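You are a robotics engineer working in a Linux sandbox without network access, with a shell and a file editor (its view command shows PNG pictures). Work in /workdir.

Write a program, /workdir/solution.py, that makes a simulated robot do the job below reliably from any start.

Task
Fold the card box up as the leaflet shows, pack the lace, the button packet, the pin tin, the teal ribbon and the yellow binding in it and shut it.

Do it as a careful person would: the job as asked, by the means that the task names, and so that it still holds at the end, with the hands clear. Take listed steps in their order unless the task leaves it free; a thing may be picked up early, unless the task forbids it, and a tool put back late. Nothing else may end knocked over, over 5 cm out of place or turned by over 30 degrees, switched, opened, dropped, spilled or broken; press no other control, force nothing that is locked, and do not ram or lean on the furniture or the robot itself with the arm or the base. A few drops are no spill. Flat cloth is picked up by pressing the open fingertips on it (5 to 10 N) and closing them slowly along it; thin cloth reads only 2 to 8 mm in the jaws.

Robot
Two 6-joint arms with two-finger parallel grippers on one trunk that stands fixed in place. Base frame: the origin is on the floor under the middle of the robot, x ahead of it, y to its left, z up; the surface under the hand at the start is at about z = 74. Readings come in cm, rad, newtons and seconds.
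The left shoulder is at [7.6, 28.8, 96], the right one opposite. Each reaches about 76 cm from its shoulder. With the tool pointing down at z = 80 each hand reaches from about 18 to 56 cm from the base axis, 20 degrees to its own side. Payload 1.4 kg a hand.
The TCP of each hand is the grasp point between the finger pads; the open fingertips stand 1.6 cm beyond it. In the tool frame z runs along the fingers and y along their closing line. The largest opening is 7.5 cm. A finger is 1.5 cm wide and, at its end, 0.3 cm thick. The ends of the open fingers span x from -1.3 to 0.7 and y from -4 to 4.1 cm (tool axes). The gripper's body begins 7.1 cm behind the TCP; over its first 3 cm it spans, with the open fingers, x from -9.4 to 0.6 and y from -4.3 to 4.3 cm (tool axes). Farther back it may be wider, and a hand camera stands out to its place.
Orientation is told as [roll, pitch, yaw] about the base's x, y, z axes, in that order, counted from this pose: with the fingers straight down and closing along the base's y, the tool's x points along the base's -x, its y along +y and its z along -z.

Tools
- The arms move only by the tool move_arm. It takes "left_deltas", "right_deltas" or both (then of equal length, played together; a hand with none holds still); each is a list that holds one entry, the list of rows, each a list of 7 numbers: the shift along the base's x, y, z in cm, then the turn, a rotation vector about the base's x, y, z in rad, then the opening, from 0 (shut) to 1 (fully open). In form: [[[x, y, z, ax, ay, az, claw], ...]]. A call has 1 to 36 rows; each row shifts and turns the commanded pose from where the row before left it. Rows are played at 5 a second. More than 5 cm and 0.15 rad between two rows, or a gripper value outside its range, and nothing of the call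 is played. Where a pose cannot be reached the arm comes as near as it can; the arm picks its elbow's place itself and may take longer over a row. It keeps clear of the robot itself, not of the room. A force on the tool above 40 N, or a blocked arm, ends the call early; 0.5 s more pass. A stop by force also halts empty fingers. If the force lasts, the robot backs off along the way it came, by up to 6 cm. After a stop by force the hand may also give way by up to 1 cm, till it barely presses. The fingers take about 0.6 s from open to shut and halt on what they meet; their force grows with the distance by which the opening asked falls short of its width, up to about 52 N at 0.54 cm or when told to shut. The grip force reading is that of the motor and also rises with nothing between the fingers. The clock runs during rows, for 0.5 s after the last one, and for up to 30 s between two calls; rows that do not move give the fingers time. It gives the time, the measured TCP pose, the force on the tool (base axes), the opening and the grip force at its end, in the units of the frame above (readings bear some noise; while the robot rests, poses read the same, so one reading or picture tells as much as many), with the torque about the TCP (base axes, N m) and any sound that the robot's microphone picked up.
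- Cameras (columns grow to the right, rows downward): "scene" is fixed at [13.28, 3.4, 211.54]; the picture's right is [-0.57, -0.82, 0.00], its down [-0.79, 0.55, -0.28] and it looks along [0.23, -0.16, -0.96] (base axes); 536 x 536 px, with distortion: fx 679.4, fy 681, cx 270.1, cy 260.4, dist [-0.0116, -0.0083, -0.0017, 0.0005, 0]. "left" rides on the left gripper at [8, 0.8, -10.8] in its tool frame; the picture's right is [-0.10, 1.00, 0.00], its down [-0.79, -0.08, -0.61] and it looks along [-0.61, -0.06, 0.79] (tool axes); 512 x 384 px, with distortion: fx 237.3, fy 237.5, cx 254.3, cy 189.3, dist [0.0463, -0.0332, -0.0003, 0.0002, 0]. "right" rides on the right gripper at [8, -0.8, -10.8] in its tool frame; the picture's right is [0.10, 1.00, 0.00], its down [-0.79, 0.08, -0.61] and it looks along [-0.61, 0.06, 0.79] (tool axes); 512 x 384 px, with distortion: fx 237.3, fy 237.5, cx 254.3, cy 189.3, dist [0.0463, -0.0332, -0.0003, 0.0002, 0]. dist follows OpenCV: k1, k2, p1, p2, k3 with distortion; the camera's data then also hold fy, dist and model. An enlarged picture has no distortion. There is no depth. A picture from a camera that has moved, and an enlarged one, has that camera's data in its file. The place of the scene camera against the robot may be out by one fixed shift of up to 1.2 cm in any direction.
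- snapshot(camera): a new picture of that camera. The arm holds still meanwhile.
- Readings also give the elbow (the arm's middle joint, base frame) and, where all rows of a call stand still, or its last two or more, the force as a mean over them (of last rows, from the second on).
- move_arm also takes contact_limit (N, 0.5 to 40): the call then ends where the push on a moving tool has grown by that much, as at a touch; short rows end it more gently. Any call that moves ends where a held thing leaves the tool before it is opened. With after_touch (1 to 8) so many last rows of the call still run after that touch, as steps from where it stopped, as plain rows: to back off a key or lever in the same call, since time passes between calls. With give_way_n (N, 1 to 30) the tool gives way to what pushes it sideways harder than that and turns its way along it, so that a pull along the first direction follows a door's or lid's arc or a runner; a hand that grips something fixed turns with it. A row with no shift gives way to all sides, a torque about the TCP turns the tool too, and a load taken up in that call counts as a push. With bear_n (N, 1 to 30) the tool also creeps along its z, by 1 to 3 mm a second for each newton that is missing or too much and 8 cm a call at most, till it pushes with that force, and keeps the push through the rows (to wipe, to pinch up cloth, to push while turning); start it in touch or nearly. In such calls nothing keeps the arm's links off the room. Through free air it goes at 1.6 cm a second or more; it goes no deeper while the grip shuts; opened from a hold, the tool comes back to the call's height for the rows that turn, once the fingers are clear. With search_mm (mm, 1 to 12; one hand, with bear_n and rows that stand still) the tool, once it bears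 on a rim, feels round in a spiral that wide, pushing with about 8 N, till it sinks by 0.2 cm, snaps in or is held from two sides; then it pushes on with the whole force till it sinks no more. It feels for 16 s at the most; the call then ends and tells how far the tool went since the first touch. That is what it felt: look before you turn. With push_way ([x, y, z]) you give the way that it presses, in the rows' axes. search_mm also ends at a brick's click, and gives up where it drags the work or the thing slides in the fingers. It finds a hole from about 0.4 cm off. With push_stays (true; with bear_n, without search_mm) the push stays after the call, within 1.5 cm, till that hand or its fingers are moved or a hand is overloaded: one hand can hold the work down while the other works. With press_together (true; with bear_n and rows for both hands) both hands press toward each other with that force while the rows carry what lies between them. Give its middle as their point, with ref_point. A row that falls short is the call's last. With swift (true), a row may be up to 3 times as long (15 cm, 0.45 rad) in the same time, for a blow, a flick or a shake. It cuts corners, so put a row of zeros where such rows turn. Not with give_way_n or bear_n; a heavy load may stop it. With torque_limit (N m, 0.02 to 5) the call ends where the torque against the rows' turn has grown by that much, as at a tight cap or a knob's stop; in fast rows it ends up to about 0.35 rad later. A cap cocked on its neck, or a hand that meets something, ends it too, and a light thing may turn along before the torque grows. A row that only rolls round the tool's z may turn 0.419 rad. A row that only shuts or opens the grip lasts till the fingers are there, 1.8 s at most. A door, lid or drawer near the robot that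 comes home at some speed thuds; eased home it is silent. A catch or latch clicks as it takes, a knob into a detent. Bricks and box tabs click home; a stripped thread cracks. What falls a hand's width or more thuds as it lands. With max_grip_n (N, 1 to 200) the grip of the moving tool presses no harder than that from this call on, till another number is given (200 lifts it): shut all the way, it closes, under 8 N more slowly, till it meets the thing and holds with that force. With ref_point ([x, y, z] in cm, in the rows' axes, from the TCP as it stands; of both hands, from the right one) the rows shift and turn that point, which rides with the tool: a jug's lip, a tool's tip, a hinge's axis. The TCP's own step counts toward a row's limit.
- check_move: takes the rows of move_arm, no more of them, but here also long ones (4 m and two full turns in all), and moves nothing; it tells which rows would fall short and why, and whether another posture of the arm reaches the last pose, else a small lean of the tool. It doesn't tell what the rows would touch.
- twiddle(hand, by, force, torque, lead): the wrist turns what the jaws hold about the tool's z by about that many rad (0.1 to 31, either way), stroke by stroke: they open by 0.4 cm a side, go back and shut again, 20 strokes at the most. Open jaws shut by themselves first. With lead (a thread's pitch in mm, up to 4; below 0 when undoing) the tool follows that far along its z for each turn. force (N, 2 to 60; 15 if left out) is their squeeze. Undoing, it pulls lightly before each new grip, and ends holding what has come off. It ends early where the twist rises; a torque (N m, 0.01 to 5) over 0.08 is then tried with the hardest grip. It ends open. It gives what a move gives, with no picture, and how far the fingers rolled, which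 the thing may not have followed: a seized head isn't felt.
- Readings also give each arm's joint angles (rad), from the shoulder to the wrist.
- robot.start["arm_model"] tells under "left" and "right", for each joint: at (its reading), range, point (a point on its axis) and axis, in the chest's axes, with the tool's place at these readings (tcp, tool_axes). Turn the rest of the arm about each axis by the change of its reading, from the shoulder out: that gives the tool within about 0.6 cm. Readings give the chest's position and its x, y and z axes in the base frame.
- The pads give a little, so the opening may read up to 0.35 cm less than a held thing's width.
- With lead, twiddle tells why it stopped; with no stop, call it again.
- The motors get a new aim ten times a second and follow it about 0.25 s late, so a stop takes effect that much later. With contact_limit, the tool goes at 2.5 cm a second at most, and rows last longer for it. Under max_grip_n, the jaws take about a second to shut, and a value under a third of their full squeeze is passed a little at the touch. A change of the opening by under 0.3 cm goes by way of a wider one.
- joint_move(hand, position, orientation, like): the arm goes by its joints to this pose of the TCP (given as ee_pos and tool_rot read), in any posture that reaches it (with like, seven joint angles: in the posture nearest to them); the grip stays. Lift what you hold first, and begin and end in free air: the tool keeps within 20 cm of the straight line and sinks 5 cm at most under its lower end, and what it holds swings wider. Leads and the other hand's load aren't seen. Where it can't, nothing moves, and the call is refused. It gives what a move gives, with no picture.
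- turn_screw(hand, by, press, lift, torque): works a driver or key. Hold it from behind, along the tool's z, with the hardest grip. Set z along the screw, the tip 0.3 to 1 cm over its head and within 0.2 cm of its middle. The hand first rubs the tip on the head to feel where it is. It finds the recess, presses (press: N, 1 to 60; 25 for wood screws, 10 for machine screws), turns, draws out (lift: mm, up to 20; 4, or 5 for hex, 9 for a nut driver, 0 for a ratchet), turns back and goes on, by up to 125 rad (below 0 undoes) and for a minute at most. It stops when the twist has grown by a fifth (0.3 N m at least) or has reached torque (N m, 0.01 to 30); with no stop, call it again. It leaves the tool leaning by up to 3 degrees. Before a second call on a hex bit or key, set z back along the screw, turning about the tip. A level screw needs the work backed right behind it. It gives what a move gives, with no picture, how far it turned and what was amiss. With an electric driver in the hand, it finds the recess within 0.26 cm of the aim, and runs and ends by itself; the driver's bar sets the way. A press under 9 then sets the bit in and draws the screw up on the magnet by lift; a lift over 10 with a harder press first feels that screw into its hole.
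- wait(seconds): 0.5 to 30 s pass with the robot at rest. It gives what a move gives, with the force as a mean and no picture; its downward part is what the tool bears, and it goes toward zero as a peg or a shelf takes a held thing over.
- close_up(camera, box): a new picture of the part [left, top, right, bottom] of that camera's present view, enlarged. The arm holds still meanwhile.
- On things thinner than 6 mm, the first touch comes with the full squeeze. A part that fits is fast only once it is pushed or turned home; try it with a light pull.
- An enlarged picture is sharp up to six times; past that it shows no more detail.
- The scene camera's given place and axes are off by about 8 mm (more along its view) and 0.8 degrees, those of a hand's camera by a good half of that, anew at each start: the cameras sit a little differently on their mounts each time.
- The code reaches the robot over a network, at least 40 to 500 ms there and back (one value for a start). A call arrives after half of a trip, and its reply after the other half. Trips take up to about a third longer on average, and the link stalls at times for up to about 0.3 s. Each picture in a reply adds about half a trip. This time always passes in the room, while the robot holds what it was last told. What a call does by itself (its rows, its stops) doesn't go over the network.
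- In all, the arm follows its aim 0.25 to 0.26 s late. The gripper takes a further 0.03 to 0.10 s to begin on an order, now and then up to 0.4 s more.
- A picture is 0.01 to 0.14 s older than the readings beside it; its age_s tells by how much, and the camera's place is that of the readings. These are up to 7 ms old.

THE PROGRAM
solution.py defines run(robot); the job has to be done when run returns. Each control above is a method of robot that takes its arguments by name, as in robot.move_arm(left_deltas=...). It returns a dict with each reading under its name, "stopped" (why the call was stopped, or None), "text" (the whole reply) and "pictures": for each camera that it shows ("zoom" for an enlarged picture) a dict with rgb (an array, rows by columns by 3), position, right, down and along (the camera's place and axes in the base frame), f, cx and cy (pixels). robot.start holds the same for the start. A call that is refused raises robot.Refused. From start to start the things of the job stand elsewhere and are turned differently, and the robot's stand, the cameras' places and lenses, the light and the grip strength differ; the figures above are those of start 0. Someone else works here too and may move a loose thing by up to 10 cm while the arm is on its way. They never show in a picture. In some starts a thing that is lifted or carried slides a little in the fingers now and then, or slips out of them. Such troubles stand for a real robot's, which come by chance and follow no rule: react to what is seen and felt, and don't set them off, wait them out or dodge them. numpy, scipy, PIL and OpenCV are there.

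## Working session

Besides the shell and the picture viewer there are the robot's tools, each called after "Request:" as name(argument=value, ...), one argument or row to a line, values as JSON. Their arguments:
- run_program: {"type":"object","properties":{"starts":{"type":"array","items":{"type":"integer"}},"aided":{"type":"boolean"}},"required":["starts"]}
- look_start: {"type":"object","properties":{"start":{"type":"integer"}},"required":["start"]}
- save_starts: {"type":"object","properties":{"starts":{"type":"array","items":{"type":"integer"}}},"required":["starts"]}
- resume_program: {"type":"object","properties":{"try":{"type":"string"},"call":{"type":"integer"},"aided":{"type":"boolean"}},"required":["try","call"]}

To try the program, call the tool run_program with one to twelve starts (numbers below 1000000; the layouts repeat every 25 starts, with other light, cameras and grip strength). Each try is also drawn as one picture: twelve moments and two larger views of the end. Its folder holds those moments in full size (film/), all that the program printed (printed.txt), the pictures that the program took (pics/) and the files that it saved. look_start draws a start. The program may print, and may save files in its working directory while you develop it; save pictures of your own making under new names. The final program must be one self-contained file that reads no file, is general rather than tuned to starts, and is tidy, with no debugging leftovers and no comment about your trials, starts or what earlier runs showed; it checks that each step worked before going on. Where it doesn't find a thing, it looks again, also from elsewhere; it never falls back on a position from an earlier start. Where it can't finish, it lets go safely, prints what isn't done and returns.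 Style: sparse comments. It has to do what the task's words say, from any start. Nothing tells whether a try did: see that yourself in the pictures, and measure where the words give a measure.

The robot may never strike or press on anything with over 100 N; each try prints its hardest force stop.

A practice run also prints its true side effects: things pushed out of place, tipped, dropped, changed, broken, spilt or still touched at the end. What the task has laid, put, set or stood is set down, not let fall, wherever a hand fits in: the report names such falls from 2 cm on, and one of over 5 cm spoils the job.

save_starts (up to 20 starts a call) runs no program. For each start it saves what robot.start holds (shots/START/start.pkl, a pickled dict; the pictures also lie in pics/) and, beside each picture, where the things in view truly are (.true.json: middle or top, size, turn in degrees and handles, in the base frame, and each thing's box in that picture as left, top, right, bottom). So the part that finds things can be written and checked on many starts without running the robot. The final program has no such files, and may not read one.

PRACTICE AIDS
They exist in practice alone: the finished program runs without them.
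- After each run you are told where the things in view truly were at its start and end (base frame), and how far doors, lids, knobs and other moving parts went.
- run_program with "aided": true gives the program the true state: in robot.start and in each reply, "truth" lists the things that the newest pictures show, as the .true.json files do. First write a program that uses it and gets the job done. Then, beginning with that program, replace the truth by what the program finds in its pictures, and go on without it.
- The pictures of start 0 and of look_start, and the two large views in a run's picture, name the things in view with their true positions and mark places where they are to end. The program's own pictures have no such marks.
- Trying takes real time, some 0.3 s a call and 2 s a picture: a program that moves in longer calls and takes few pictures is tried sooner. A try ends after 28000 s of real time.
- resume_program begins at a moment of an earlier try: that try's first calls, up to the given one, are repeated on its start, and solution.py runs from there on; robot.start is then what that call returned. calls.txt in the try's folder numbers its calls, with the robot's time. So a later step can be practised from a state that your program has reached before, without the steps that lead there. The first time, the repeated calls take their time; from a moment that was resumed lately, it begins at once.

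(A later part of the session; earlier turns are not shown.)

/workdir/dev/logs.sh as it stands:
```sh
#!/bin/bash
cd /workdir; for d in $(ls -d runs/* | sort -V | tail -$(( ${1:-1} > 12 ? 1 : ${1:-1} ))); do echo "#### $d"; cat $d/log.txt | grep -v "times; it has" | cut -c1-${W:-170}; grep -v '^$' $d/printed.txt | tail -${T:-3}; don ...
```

Request:
run_program(
  starts=[3,6,13,14,17,19],
  aided=true,
)

```text
start 3: the program ran to its end; ended at 55 s after 36 calls; force stops 0; side effects: none; picture: runs/080_start3/film.png
truly, at the start (base frame, cm): card box middle [46.7, -10.8, 74.1], turned 1.0 degrees; lace middle [36.4, 32.1, 74.9], turned 79.0 degrees; card box inside top [46.7, -10.7, 74.3], turned 1.0 degrees; button packet middle [30.0, 20.0, 74.9], turned 120.0 degrees; pin tin middle [59.8, -44.4, 74.9], turned -32.0 degrees; teal ribbon middle [28.9, -41.7, 74.9], turned 4.0 degrees; yellow binding middle [46.0, -38.3, 74.9], turned -77.0 degrees; card box left back ear middle [34.9, -0.6, 74.1], turned to 0.0 degrees (shut 90.0, open 0.0); card box left lid wing middle [35.7, 9.9, 74.1], turned to 0.0 degrees (shut 90.0, open 0.0); card box left side middle [35.2, -11.1, 74.1], turned to 0.0 degrees (shut 90.0, open 0.0); card box back wall middle [46.5, -0.3, 74.1], turned to -0.0 degrees (shut 90.0, open 0.0); card box lid middle [46.2, 9.8, 74.1], turned to 0.0 degrees (shut 90.0, open 0.0); card box left front ear middle [35.4, -21.8, 74.1], turned to -0.0 degrees (shut 90.0, open 0.0); card box lid flap middle [46.0, 19.4, 74.1], turned to 0.0 degrees (shut 90.0, open 0.0); card box front wall middle [47.0, -21.4, 74.1], turned to -0.0 degrees (shut 90.0, open 0.0); card box right back ear middle [58.0, 0.0, 74.1], turned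 to 0.0 degrees (shut 90.0, open 0.0)
truly, at the end (base frame, cm): card box middle [46.7, -10.8, 74.1], turned 1.0 degrees; lace middle [36.4, 32.1, 74.9], turned 79.0 degrees; card box inside top [46.7, -10.7, 74.3], turned 1.0 degrees; button packet middle [30.0, 20.0, 74.9], turned 120.0 degrees; teal ribbon middle [28.9, -41.7, 74.9], turned 4.0 degrees; yellow binding middle [46.0, -38.3, 74.9], turned -77.0 degrees; card box front wall middle [47.0, -21.4, 74.1], turned to 0.0 degrees (shut 90.0, open 0.0); card box left side middle [35.2, -11.1, 74.2], turned to 0.0 degrees (shut 90.0, open 0.0); card box back wall middle [46.5, -0.3, 74.2], turned to 0.0 degrees (shut 90.0, open 0.0); card box wall top middle [47.0, -24.1, 74.2], turned to -0.0 degrees (shut 90.0, open 0.0); card box right side middle [58.3, -10.6, 74.2], turned to 0.0 degrees (shut 90.0, open 0.0); card box left front ear middle [35.4, -21.8, 74.2], turned to -0.0 degrees (shut 90.0, open 0.0); card box inner wall middle [47.1, -26.8, 74.2], turned to -0.0 degrees (shut 90.0, open 0.0); card box right front ear middle [58.5, -21.3, 74.2], turned to -0.0 degrees (shut 90.0, open 0.0); card box left back ear middle [34.9, -0.6, 74.2], turned to 0.0 degrees (shut 90.0, open 0.0); card box right back ear middle [58.0, 0.0, 74.2], turned to 0.0 degrees (shut 90.0, open 0.0)
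truly, parts that move: card box left back ear turns from 90 (shut) to 0 (open) degrees: 0 at the start, 0 to 0 on the way, 0 at the end; card box left lid wing turns from 90 (shut) to 0 (open) degrees: 0 at the start, 0 to 0 on the way, 0 at the end; card box left side turns from 90 (shut) to 0 (open) degrees: 0 at the start, 0 to 0 on the way, 0 at the end; card box back wall turns from 90 (shut) to 0 (open) degrees: -0 at the start, -0 to -0 on the way, 0 at the end; card box lid turns from 90 (shut) to 0 (open) degrees: 0 at the start, 0 to 0 on the way, -0 at the end; card box left front ear turns from 90 (shut) to 0 (open) degrees: -0 at the start, -0 to -0 on the way, -0 at the end; card box lid flap turns from 90 (shut) to 0 (open) degrees: 0 at the start, 0 to 0 on the way, 0 at the end; card box front wall turns from 90 (shut) to 0 (open) degrees: -0 at the start, -0 to -0 on the way, 0 at the end

start 6: the program ran to its end; ended at 24 s after 11 calls; force stops 0; side effects: none; picture: runs/080_start6/film.png
truly, at the start (base frame, cm): card box middle [49.2, -11.8, 74.1], turned 12.0 degrees; lace middle [51.3, 34.4, 74.9], turned -86.0 degrees; card box inside top [49.1, -11.7, 74.3], turned 12.0 degrees; button packet middle [71.0, 32.6, 74.9], turned -90.0 degrees; pin tin middle [39.0, -35.6, 74.9], turned 112.0 degrees; teal ribbon middle [61.4, -42.0, 74.9], turned 150.0 degrees; yellow binding middle [65.0, -32.3, 74.9], turned -24.0 degrees; card box left side middle [37.9, -14.2, 74.1], turned to 0.0 degrees (shut 90.0, open 0.0); card box left back ear middle [35.7, -3.9, 74.1], turned to 0.0 degrees (shut 90.0, open 0.0); card box left front ear middle [40.1, -24.7, 74.1], turned to -0.0 degrees (shut 90.0, open 0.0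); card box left lid wing middle [34.5, 6.5, 74.1], turned to 0.0 degrees (shut 90.0, open 0.0); card box back wall middle [47.0, -1.5, 74.1], turned to -0.0 degrees (shut 90.0, open 0.0); card box front wall middle [51.4, -22.2, 74.1], turned to -0.0 degrees (shut 90.0, open 0.0); card box wall top middle [51.9, -24.9, 74.1], turned to -0.0 degrees (shut 90.0, open 0.0); card box inner wall middle [52.5, -27.5, 74.1], turned to 0.0 degrees (shut 90.0, open 0.0); card box lid flap middle [42.9, 17.7, 74.1], turned to 0.0 degrees (shut 90.0, open 0.0)
truly, at the end (base frame, cm): card box middle [49.2, -11.8, 74.1], turned 12.0 degrees; lace middle [51.3, 34.4, 74.9], turned -86.0 degrees; card box inside top [49.1, -11.7, 74.3], turned 12.0 degrees; button packet middle [71.0, 32.6, 74.9], turned -90.0 degrees; pin tin middle [39.0, -35.6, 74.9], turned 112.0 degrees; teal ribbon middle [61.4, -42.0, 74.9], turned 150.0 degrees; yellow binding middle [65.0, -32.3, 74.9], turned -24.0 degrees; card box left back ear middle [35.7, -3.9, 74.1], turned to 0.0 degrees (shut 90.0, open 0.0); card box back wall middle [47.0, -1.5, 74.1], turned to -0.0 degrees (shut 90.0, open 0.0); card box left side middle [37.9, -14.2, 74.1], turned to 0.0 degrees (shut 90.0, open 0.0); card box left lid wing middle [34.5, 6.5, 74.1], turned to 0.0 degrees (shut 90.0, open 0.0); card box lid middle [44.9, 8.3, 74.1], turned to 0.0 degrees (shut 90.0, open 0.0); card box right back ear middle [58.3, 0.9, 74.1], turned to 0.0 degrees (shut 90.0, open 0.0); card box right side middle [60.5, -9.4, 74.1], turned to 0.0 degrees (shut 90.0, open 0.0); card box front wall middle [51.4, -22.2, 74.1], turned to -0.0 degrees (shut 90.0, open 0.0); card box wall top middle [51.9, -24.9, 74.1], turned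 to -0.0 degrees (shut 90.0, open 0.0)
truly, parts that move: card box left side turns from 90 (shut) to 0 (open) degrees: 0 at the start, 0 to 0 on the way, 0 at the end; card box left back ear turns from 90 (shut) to 0 (open) degrees: 0 at the start, 0 to 0 on the way, 0 at the end; card box left front ear turns from 90 (shut) to 0 (open) degrees: -0 at the start, -0 to -0 on the way, -0 at the end; card box left lid wing turns from 90 (shut) to 0 (open) degrees: 0 at the start, 0 to 0 on the way, 0 at the end; card box back wall turns from 90 (shut) to 0 (open) degrees: -0 at the start, -0 to -0 on the way, -0 at the end; card box front wall turns from 90 (shut) to 0 (open) degrees: -0 at the start, -0 to -0 on the way, -0 at the end; card box wall top turns from 90 (shut) to 0 (open) degrees: -0 at the start, -0 to -0 on the way, -0 at the end; card box inner wall turns from 90 (shut) to 0 (open) degrees: 0 at the start, 0 to 0 on the way, 0 at the end

start 13: the program ran to its end; ended at 15 s after 11 calls; force stops 0; side effects: none; picture: runs/080_start13/film.png
truly, at the start (base frame, cm): card box middle [47.3, -4.8, 74.1], turned -23.0 degrees; lace middle [52.2, 38.5, 74.9], turned 70.0 degrees; card box inside top [47.4, -4.7, 74.3], turned -23.0 degrees; button packet middle [40.4, 28.5, 74.9], turned -7.0 degrees; pin tin middle [57.5, -28.9, 74.9], turned -21.0 degrees; teal ribbon middle [36.6, -44.4, 74.9], turned 10.0 degrees; yellow binding middle [56.0, -39.7, 74.9], turned 148.0 degrees; card box left side middle [36.6, -0.4, 74.1], turned to 0.0 degrees (shut 90.0, open 0.0); card box left back ear middle [40.7, 9.3, 74.1], turned to 0.0 degrees (shut 90.0, open 0.0); card box left front ear middle [32.5, -10.3, 74.1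], turned to -0.0 degrees (shut 90.0, open 0.0); card box left lid wing middle [45.6, 18.5, 74.1], turned to 0.0 degrees (shut 90.0, open 0.0); card box back wall middle [51.3, 4.9, 74.1], turned to -0.0 degrees (shut 90.0, open 0.0); card box front wall middle [43.2, -14.6, 74.1], turned to -0.0 degrees (shut 90.0, open 0.0); card box wall top middle [42.2, -17.1, 74.1], turned to -0.0 degrees (shut 90.0, open 0.0); card box inner wall middle [41.2, -19.6, 74.1], turned to 0.0 degrees (shut 90.0, open 0.0); card box lid middle [55.2, 14.2, 74.1], turned to 0.0 degrees (shut 90.0, open 0.0)
truly, at the end (base frame, cm): card box middle [47.3, -4.8, 74.1], turned -23.0 degrees; lace middle [52.2, 38.5, 74.9], turned 70.0 degrees; card box inside top [47.4, -4.7, 74.3], turned -23.0 degrees; button packet middle [40.4, 28.5, 74.9], turned -7.0 degrees; pin tin middle [57.5, -28.9, 74.9], turned -21.0 degrees; teal ribbon middle [36.6, -44.4, 74.9], turned 10.0 degrees; yellow binding middle [56.0, -39.7, 74.9], turned 148.0 degrees; card box left side middle [36.6, -0.4, 74.1], turned to 0.0 degrees (shut 90.0, open 0.0); card box back wall middle [51.3, 4.9, 74.1], turned to -0.0 degrees (shut 90.0, open 0.0); card box left back ear middle [40.7, 9.3, 74.1], turned to 0.0 degrees (shut 90.0, open 0.0); card box front wall middle [43.2, -14.6, 74.1], turned to -0.0 degrees (shut 90.0, open 0.0); card box left front ear middle [32.5, -10.3, 74.1], turned to -0.0 degrees (shut 90.0, open 0.0); card box right side middle [58.0, -9.3, 74.1], turned to 0.0 degrees (shut 90.0, open 0.0); card box wall top middle [42.2, -17.1, 74.1], turned to -0.0 degrees (shut 90.0, open 0.0); card box right back ear middle [62.0, 0.5, 74.1], turned to 0.0 degrees (shut 90.0, open 0.0); card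 box inner wall middle [41.2, -19.6, 74.1], turned to 0.0 degrees (shut 90.0, open 0.0)
truly, parts that move: card box left side turns from 90 (shut) to 0 (open) degrees: 0 at the start, 0 to 0 on the way, 0 at the end; card box left back ear turns from 90 (shut) to 0 (open) degrees: 0 at the start, 0 to 0 on the way, 0 at the end; card box left front ear turns from 90 (shut) to 0 (open) degrees: -0 at the start, -0 to -0 on the way, -0 at the end; card box left lid wing turns from 90 (shut) to 0 (open) degrees: 0 at the start, 0 to 0 on the way, 0 at the end; card box back wall turns from 90 (shut) to 0 (open) degrees: -0 at the start, -0 to -0 on the way, -0 at the end; card box front wall turns from 90 (shut) to 0 (open) degrees: -0 at the start, -0 to -0 on the way, -0 at the end; card box wall top turns from 90 (shut) to 0 (open) degrees: -0 at the start, -0 to -0 on the way, -0 at the end; card box inner wall turns from 90 (shut) to 0 (open) degrees: 0 at the start, 0 to 0 on the way, 0 at the end

start 14: the program ran to its end; ended at 23 s after 18 calls; force stops 0; side effects: none; picture: runs/080_start14/film.png
truly, at the start (base frame, cm): card box middle [40.1, -4.6, 74.1], turned 10.0 degrees; lace middle [35.9, 34.5, 74.9], turned 166.0 degrees; card box inside top [40.1, -4.4, 74.3], turned 10.0 degrees; button packet middle [62.3, 33.9, 74.9], turned -16.0 degrees; pin tin middle [60.5, -25.9, 74.9], turned -12.0 degrees; teal ribbon middle [42.0, -30.7, 74.9], turned 151.0 degrees; yellow binding middle [49.5, -43.3, 74.9], turned 73.0 degrees; card box left back ear middle [26.9, 3.7, 74.1], turned to 0.0 degrees (shut 90.0, open 0.0); card box left lid wing middle [26.0, 14.1, 74.1], turned to 0.0 degrees (shut 90.0, open 0.0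); card box back wall middle [38.2, 5.8, 74.1], turned to -0.0 degrees (shut 90.0, open 0.0); card box left side middle [28.7, -6.6, 74.1], turned to 0.0 degrees (shut 90.0, open 0.0); card box lid middle [36.4, 15.7, 74.1], turned to 0.0 degrees (shut 90.0, open 0.0); card box left front ear middle [30.6, -17.2, 74.1], turned to -0.0 degrees (shut 90.0, open 0.0); card box front wall middle [42.0, -15.0, 74.1], turned to -0.0 degrees (shut 90.0, open 0.0); card box wall top middle [42.5, -17.7, 74.1], turned to -0.0 degrees (shut 90.0, open 0.0); card box lid flap middle [34.7, 25.2, 74.1], turned to 0.0 degrees (shut 90.0, open 0.0)
truly, at the end (base frame, cm): card box middle [40.1, -4.6, 74.1], turned 10.0 degrees; lace middle [35.9, 34.5, 74.9], turned 166.0 degrees; card box inside top [40.1, -4.4, 74.3], turned 10.0 degrees; button packet middle [62.3, 33.9, 74.9], turned -16.0 degrees; pin tin middle [60.5, -25.9, 74.9], turned -12.0 degrees; teal ribbon middle [42.0, -30.7, 74.9], turned 151.0 degrees; yellow binding middle [49.5, -43.3, 74.9], turned 73.0 degrees; card box back wall middle [38.2, 5.8, 74.2], turned to 0.0 degrees (shut 90.0, open 0.0); card box left back ear middle [26.9, 3.7, 74.2], turned to 0.0 degrees (shut 90.0, open 0.0); card box left side middle [28.7, -6.6, 74.2], turned to 0.0 degrees (shut 90.0, open 0.0); card box lid middle [36.4, 15.7, 74.2], turned to -0.0 degrees (shut 90.0, open 0.0); card box left lid wing middle [26.0, 14.1, 74.2], turned to 0.0 degrees (shut 90.0, open 0.0); card box right back ear middle [49.6, 7.8, 74.2], turned to 0.0 degrees (shut 90.0, open 0.0); card box right side middle [51.5, -2.5, 74.2], turned to 0.0 degrees (shut 90.0, open 0.0); card box front wall middle [42.0, -15.0, 74.1], turned to -0.0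 degrees (shut 90.0, open 0.0); card box left front ear middle [30.6, -17.2, 74.2], turned to -0.0 degrees (shut 90.0, open 0.0)
truly, parts that move: card box left back ear turns from 90 (shut) to 0 (open) degrees: 0 at the start, 0 to 0 on the way, 0 at the end; card box left lid wing turns from 90 (shut) to 0 (open) degrees: 0 at the start, 0 to 0 on the way, 0 at the end; card box back wall turns from 90 (shut) to 0 (open) degrees: -0 at the start, -0 to -0 on the way, 0 at the end; card box left side turns from 90 (shut) to 0 (open) degrees: 0 at the start, 0 to 0 on the way, 0 at the end; card box lid turns from 90 (shut) to 0 (open) degrees: 0 at the start, 0 to 0 on the way, -0 at the end; card box left front ear turns from 90 (shut) to 0 (open) degrees: -0 at the start, -0 to -0 on the way, -0 at the end; card box front wall turns from 90 (shut) to 0 (open) degrees: -0 at the start, -0 to -0 on the way, -0 at the end; card box wall top turns from 90 (shut) to 0 (open) degrees: -0 at the start, -0 to -0 on the way, -0 at the end

start 17: the program ran to its end; ended at 23 s after 11 calls; force stops 0; side effects: none; picture: runs/080_start17/film.png
truly, at the start (base frame, cm): card box middle [33.5, -6.4, 74.1], turned 29.0 degrees; lace middle [33.7, 31.6, 74.9], turned 45.0 degrees; card box inside top [33.4, -6.2, 74.3], turned 29.0 degrees; button packet middle [23.2, 41.3, 74.9], turned 172.0 degrees; pin tin middle [34.5, -43.2, 74.9], turned 170.0 degrees; teal ribbon middle [50.7, -29.8, 74.9], turned 164.0 degrees; yellow binding middle [28.6, -35.2, 74.9], turned 50.0 degrees; card box back wall middle [28.4, 2.9, 74.1], turned to -0.0 degrees (shut 90.0, open 0.0); card box inner wall middle [41.1, -20.4, 74.1], turned to -0.0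 degrees (shut 90.0, open 0.0); card box wall top middle [39.8, -18.1, 74.1], turned to -0.0 degrees (shut 90.0, open 0.0); card box lid middle [23.6, 11.7, 74.1], turned to -0.0 degrees (shut 90.0, open 0.0); card box front wall middle [38.5, -15.7, 74.1], turned to -0.0 degrees (shut 90.0, open 0.0); card box left front ear middle [28.5, -21.3, 74.1], turned to -0.0 degrees (shut 90.0, open 0.0); card box left back ear middle [18.3, -2.7, 74.1], turned to 0.0 degrees (shut 90.0, open 0.0); card box right back ear middle [38.5, 8.4, 74.1], turned to 0.0 degrees (shut 90.0, open 0.0); card box left lid wing middle [14.2, 6.9, 74.1], turned to 0.0 degrees (shut 90.0, open 0.0)
truly, at the end (base frame, cm): card box middle [33.5, -6.4, 74.1], turned 29.0 degrees; lace middle [33.7, 31.6, 74.9], turned 45.0 degrees; card box inside top [33.4, -6.2, 74.3], turned 29.0 degrees; button packet middle [23.2, 41.3, 74.9], turned 172.0 degrees; pin tin middle [34.5, -43.2, 74.9], turned 170.0 degrees; teal ribbon middle [50.7, -29.8, 74.9], turned 164.0 degrees; yellow binding middle [28.6, -35.2, 74.9], turned 50.0 degrees; card box back wall middle [28.4, 2.9, 74.1], turned to -0.0 degrees (shut 90.0, open 0.0); card box right side middle [43.6, -0.8, 74.1], turned to 0.0 degrees (shut 90.0, open 0.0); card box right back ear middle [38.5, 8.4, 74.1], turned to 0.0 degrees (shut 90.0, open 0.0); card box front wall middle [38.5, -15.7, 74.1], turned to -0.0 degrees (shut 90.0, open 0.0); card box right front ear middle [48.8, -10.3, 74.1], turned to -0.0 degrees (shut 90.0, open 0.0); card box lid middle [23.6, 11.7, 74.1], turned to -0.0 degrees (shut 90.0, open 0.0); card box left side middle [23.3, -11.9, 74.1], turned to 0.0 degrees (shut 90.0, open 0.0); card box left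 back ear middle [18.3, -2.7, 74.1], turned to 0.0 degrees (shut 90.0, open 0.0); card box right lid wing middle [32.7, 17.1, 74.1], turned to 0.0 degrees (shut 90.0, open 0.0)
truly, parts that move: card box back wall turns from 90 (shut) to 0 (open) degrees: -0 at the start, -0 to -0 on the way, -0 at the end; card box inner wall turns from 90 (shut) to 0 (open) degrees: -0 at the start, -0 to -0 on the way, -0 at the end; card box wall top turns from 90 (shut) to 0 (open) degrees: -0 at the start, -0 to -0 on the way, -0 at the end; card box lid turns from 90 (shut) to 0 (open) degrees: -0 at the start, -0 to -0 on the way, -0 at the end; card box front wall turns from 90 (shut) to 0 (open) degrees: -0 at the start, -0 to -0 on the way, -0 at the end; card box left front ear turns from 90 (shut) to 0 (open) degrees: -0 at the start, -0 to -0 on the way, -0 at the end; card box left back ear turns from 90 (shut) to 0 (open) degrees: 0 at the start, 0 to 0 on the way, 0 at the end; card box right back ear turns from 90 (shut) to 0 (open) degrees: 0 at the start, 0 to 0 on the way, 0 at the end

start 19: the program ran to its end; ended at 68 s after 35 calls; force stops 0; side effects: none; picture: runs/080_start19/film.png
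truly, at the start (base frame, cm): card box middle [52.6, -19.3, 74.1], turned -19.0 degrees; lace middle [52.9, 23.4, 74.9], turned 62.0 degrees; card box inside top [52.7, -19.2, 74.3], turned -19.0 degrees; button packet middle [68.8, 23.3, 74.9], turned 103.0 degrees; pin tin middle [71.1, -26.8, 74.9], turned 170.0 degrees; teal ribbon middle [39.3, -40.9, 74.9], turned 177.0 degrees; yellow binding middle [64.1, -45.7, 74.9], turned -142.0 degrees; card box inner wall middle [47.5, -34.5, 74.1], turned to 0.0 degrees (shut 90.0, open 0.0); card box wall top middle [48.4, -32.0, 74.1], turned to -0.0 degrees (shut 90.0, open 0.0); card box left front ear middle [38.3, -25.8, 74.1], turned to -0.0 degrees (shut 90.0, open 0.0); card box front wall middle [49.3, -29.4, 74.1], turned to -0.0 degrees (shut 90.0, open 0.0)
truly, at the end (base frame, cm): card box middle [52.6, -19.3, 74.1], turned -19.0 degrees; lace middle [52.9, 23.4, 74.9], turned 62.0 degrees; card box inside top [52.7, -19.2, 74.3], turned -19.0 degrees; button packet middle [68.8, 23.3, 74.9], turned 103.0 degrees; pin tin middle [71.1, -26.8, 74.9], turned 170.0 degrees; teal ribbon middle [39.3, -40.9, 74.9], turned 177.0 degrees; yellow binding middle [64.1, -45.7, 74.9], turned -142.0 degrees; card box inner wall middle [47.5, -34.5, 74.2], turned to -0.0 degrees (shut 90.0, open 0.0); card box wall top middle [48.4, -32.0, 74.2], turned to -0.0 degrees (shut 90.0, open 0.0); card box front wall middle [49.3, -29.4, 74.2], turned to 0.0 degrees (shut 90.0, open 0.0); card box right front ear middle [60.1, -33.2, 74.2], turned to 0.0 degrees (shut 90.0, open 0.0); card box left front ear middle [38.3, -25.8, 74.2], turned to 0.0 degrees (shut 90.0, open 0.0); card box right side middle [63.6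, -23.0, 74.1], turned to 0.0 degrees (shut 90.0, open 0.0); card box left side middle [41.7, -15.6, 74.2], turned to 0.0 degrees (shut 90.0, open 0.0)
truly, parts that move: card box inner wall turns from 90 (shut) to 0 (open) degrees: 0 at the start, 0 to 0 on the way, -0 at the end; card box wall top turns from 90 (shut) to 0 (open) degrees: -0 at the start, -0 to -0 on the way, -0 at the end; card box left front ear turns from 90 (shut) to 0 (open) degrees: -0 at the start, -0 to -0 on the way, 0 at the end; card box front wall turns from 90 (shut) to 0 (open) degrees: -0 at the start, -0 to -0 on the way, 0 at the end; card box right front ear turns from 90 (shut) to 0 (open) degrees: -0 at the start, -0 to -0 on the way, 0 at the end; card box left side turns from 90 (shut) to 0 (open) degrees: 0 at the start, 0 to 0 on the way, 0 at the end; card box right side turns from 90 (shut) to 0 (open) degrees: 0 at the start, 0 to 0 on the way, 0 at the end; card box back wall turns from 90 (shut) to 0 (open) degrees: -0 at the start, -0 to -0 on the way, 0 at the end
```

```bash
cd /workdir; W=200 dev/logs.sh 6
```

```text
#### runs/080_start3
sighted [True, True, True]
blank [ 0.73 -0.12  0.  ] 0.5 edge 23.5 23 t 9.6
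   touch 0.26 [ 0.42 -0.53 -3.35]
  cal left True [-0.9   0.11 -0.25 -0.06  0.28  1.61] [ 0.15 -0.27 -0.38]
  cal left True [-1.    0.29  0.01 -0.04  0.29  1.51] [ 0.17 -0.11 -0.53]
   touch 0.01 [ 0.76 -1.2  -2.9 ]
  cal left True [-1.14  0.08  0.48 -0.17  0.14  1.28] [ 0.24 -0.06 -0.5 ]
   touch 0.06 [ 0.55  0.26 -3.18]
  cal right True [ 0.41 -0.05 -0.19 -0.98 -0.6  -0.  ] [-0.07  0.29  0.46]
NOTE ['right hand out of reach, approached as far as the arm can: row 8 (row 8: the arm would meet the other arm; short by 0.3 cm and 0.087 rad)']
NOTE ['right hand out of reach, approached as far as the arm can: row 2 (row 2: the arm would meet the other arm; short by 0.3 cm and 0.07 rad)']
NOTE ['right hand out of reach, approached as far as the arm can: row 2 (row 2: the arm would meet the other arm; short by 0.3 cm and 0.07 rad)']
the right hand cannot get where it is needed
#### runs/080_start6
sighted [True, True, True]
blank [ 0.88 -0.66  0.  ] -0.4 edge 33.5 33 t 12.0
NOTE ['left hand out of reach, approached as far as the arm can: row 24 (row 24: the arm would meet the other arm; short by 0.4 cm and 0.052 rad)']
NOTE ['left hand out of reach, approached as far as the arm can: row 2 (row 2: the arm would meet the other arm; short by 0.9 cm and 0.122 rad)']
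NOTE ['left hand out of reach, approached as far as the arm can: row 2 (row 2: the arm would meet the other arm; short by 0.9 cm and 0.122 rad)']
the left hand cannot get where it is needed
#### runs/080_start13
sighted [True, True, True]
blank [-0.38  0.62  0.  ] 0.3 edge 27.5 23.5 t 10.0
NOTE ['left hand out of reach, approached as far as the arm can: row 9 (row 9: the arm would meet the other arm; short by 1.9 cm and 0.035 rad)']
NOTE ['left hand out of reach, approached as far as the arm can: row 2 (row 2: the arm would meet the other arm; short by 1.1 cm and 0.017 rad)']
NOTE ['left hand out of reach, approached as far as the arm can: row 2 (row 2: the arm would meet the other arm; short by 1.1 cm and 0.017 rad)']
the left hand cannot get where it is needed
#### runs/080_start14
sighted [True, True, True]
blank [0.35 0.05 0.  ] -0.3 edge 23.0 22 t 9.5
   touch 0.43 [ 0.73 -0.32 -3.91]
  cal left True [-0.57  0.27 -0.85 -0.16 -1.48  4.56] [ 0.5   0.1  -0.32]
NOTE ['left hand out of reach, approached as far as the arm can: row 5 (row 5: the arm would meet the other arm; short by 1.9 cm and 0.035 rad)']
NOTE ['left hand out of reach, approached as far as the arm can: row 2 (row 2: the arm would meet the other arm; short by 2.0 cm and 0.035 rad)']
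NOTE ['left hand out of reach, approached as far as the arm can: row 2 (row 2: the arm would meet the other arm; short by 3.1 cm and 0.052 rad)']
the left hand cannot get where it is needed
#### runs/080_start17
sighted [True, True, True]
blank [-0.61  0.29  0.  ] -0.1 edge 17.5 17 t 14.8
NOTE ['left hand out of reach, approached as far as the arm can: row 11 (row 11: the arm would meet the other arm; short by 1.8 cm and 0.07 rad)']
NOTE ['left hand out of reach, approached as far as the arm can: row 2 (row 2: the arm would meet the other arm; short by 1.7 cm and 0.07 rad)']
NOTE ['left hand out of reach, approached as far as the arm can: row 2 (row 2: the arm would meet the other arm; short by 1.6 cm and 0.07 rad)']
the left hand cannot get where it is needed
#### runs/080_start19
sighted [True, True, True]
blank [-0.64 -0.56  0.  ] 0.3 edge 32.5 32 t 12.1
   touch -0.60 [ 0.56  0.37 -2.53]
  cal right True [-1.38  0.96  0.58  3.5   0.42  3.6 ] [-0.28  0.34  0.59]
  cal right True [-0.96  0.15  0.69  4.39  0.35  4.16] [ 0.07 -0.09  0.89]
   touch -0.04 [ 1.96  0.97 -4.4 ]
  cal right True [-0.98  0.12  0.73  4.32  0.31  4.14] [ 0.09 -0.08  0.89]
blank [-1.91 -0.34  0.  ] 0.3 edge 31.0 t 55.3 [-1.34 -0.17 -1.33  0.01 -0.01 -0.  ]
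missing []
   button packet [-0.21  0.66] -19
   pin tin [ 0.02 -0.1 ] 
   teal ribbon [-0.05  0.18] 
   yellow binding [-0.41 -0.23] 
   lace [1.64 0.35] -86
```

```bash
cd /workdir; for d in runs/080_*; do echo $d $(stat -c %y $d/pics/000_scene.png | cut -c12-19) $(stat -c %y $d/log.txt | cut -c12-19) $(stat -c %y $d/film.png | cut -c12-19) $(ls $d/pics/*.png | wc -l); done; python3 - <<'E'
import cv2,numpy as np,glob
rows=[]
for s in (3,6,13,19):
    f=sorted(glob.glob('runs/080_start%d/pics/*.png'%s))[6:9]; print(f)
    rows.append(np.hstack([cv2.resize(i,(int(i.shape[1]*330/i.shape[0]),330)) for i in map(cv2.imread,f)]))
cv2.imwrite('/tmp/a.png',np.vstack(rows))
E
```

```text
runs/080_start13 00:00:00 04:54:34 00:00:00 9
runs/080_start14 00:00:00 04:54:39 00:00:00 10
runs/080_start17 00:00:00 04:54:37 00:00:00 9
runs/080_start19 00:00:00 04:55:26 00:00:00 17
runs/080_start3 00:00:00 04:55:02 00:00:00 13
runs/080_start6 00:00:00 04:54:58 00:00:00 9
['runs/080_start3/pics/007_zoom.png', 'runs/080_start3/pics/008_left.png', 'runs/080_start3/pics/009_right.png']
['runs/080_start6/pics/007_zoom.png', 'runs/080_start6/pics/008_left.png', 'runs/080_start6/pics/010_right.png']
['runs/080_start13/pics/007_zoom.png', 'runs/080_start13/pics/008_left.png', 'runs/080_start13/pics/009_right.png']
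['runs/080_start19/pics/007_zoom.png', 'runs/080_start19/pics/009_left.png', 'runs/080_start19/pics/010_right.png']
```

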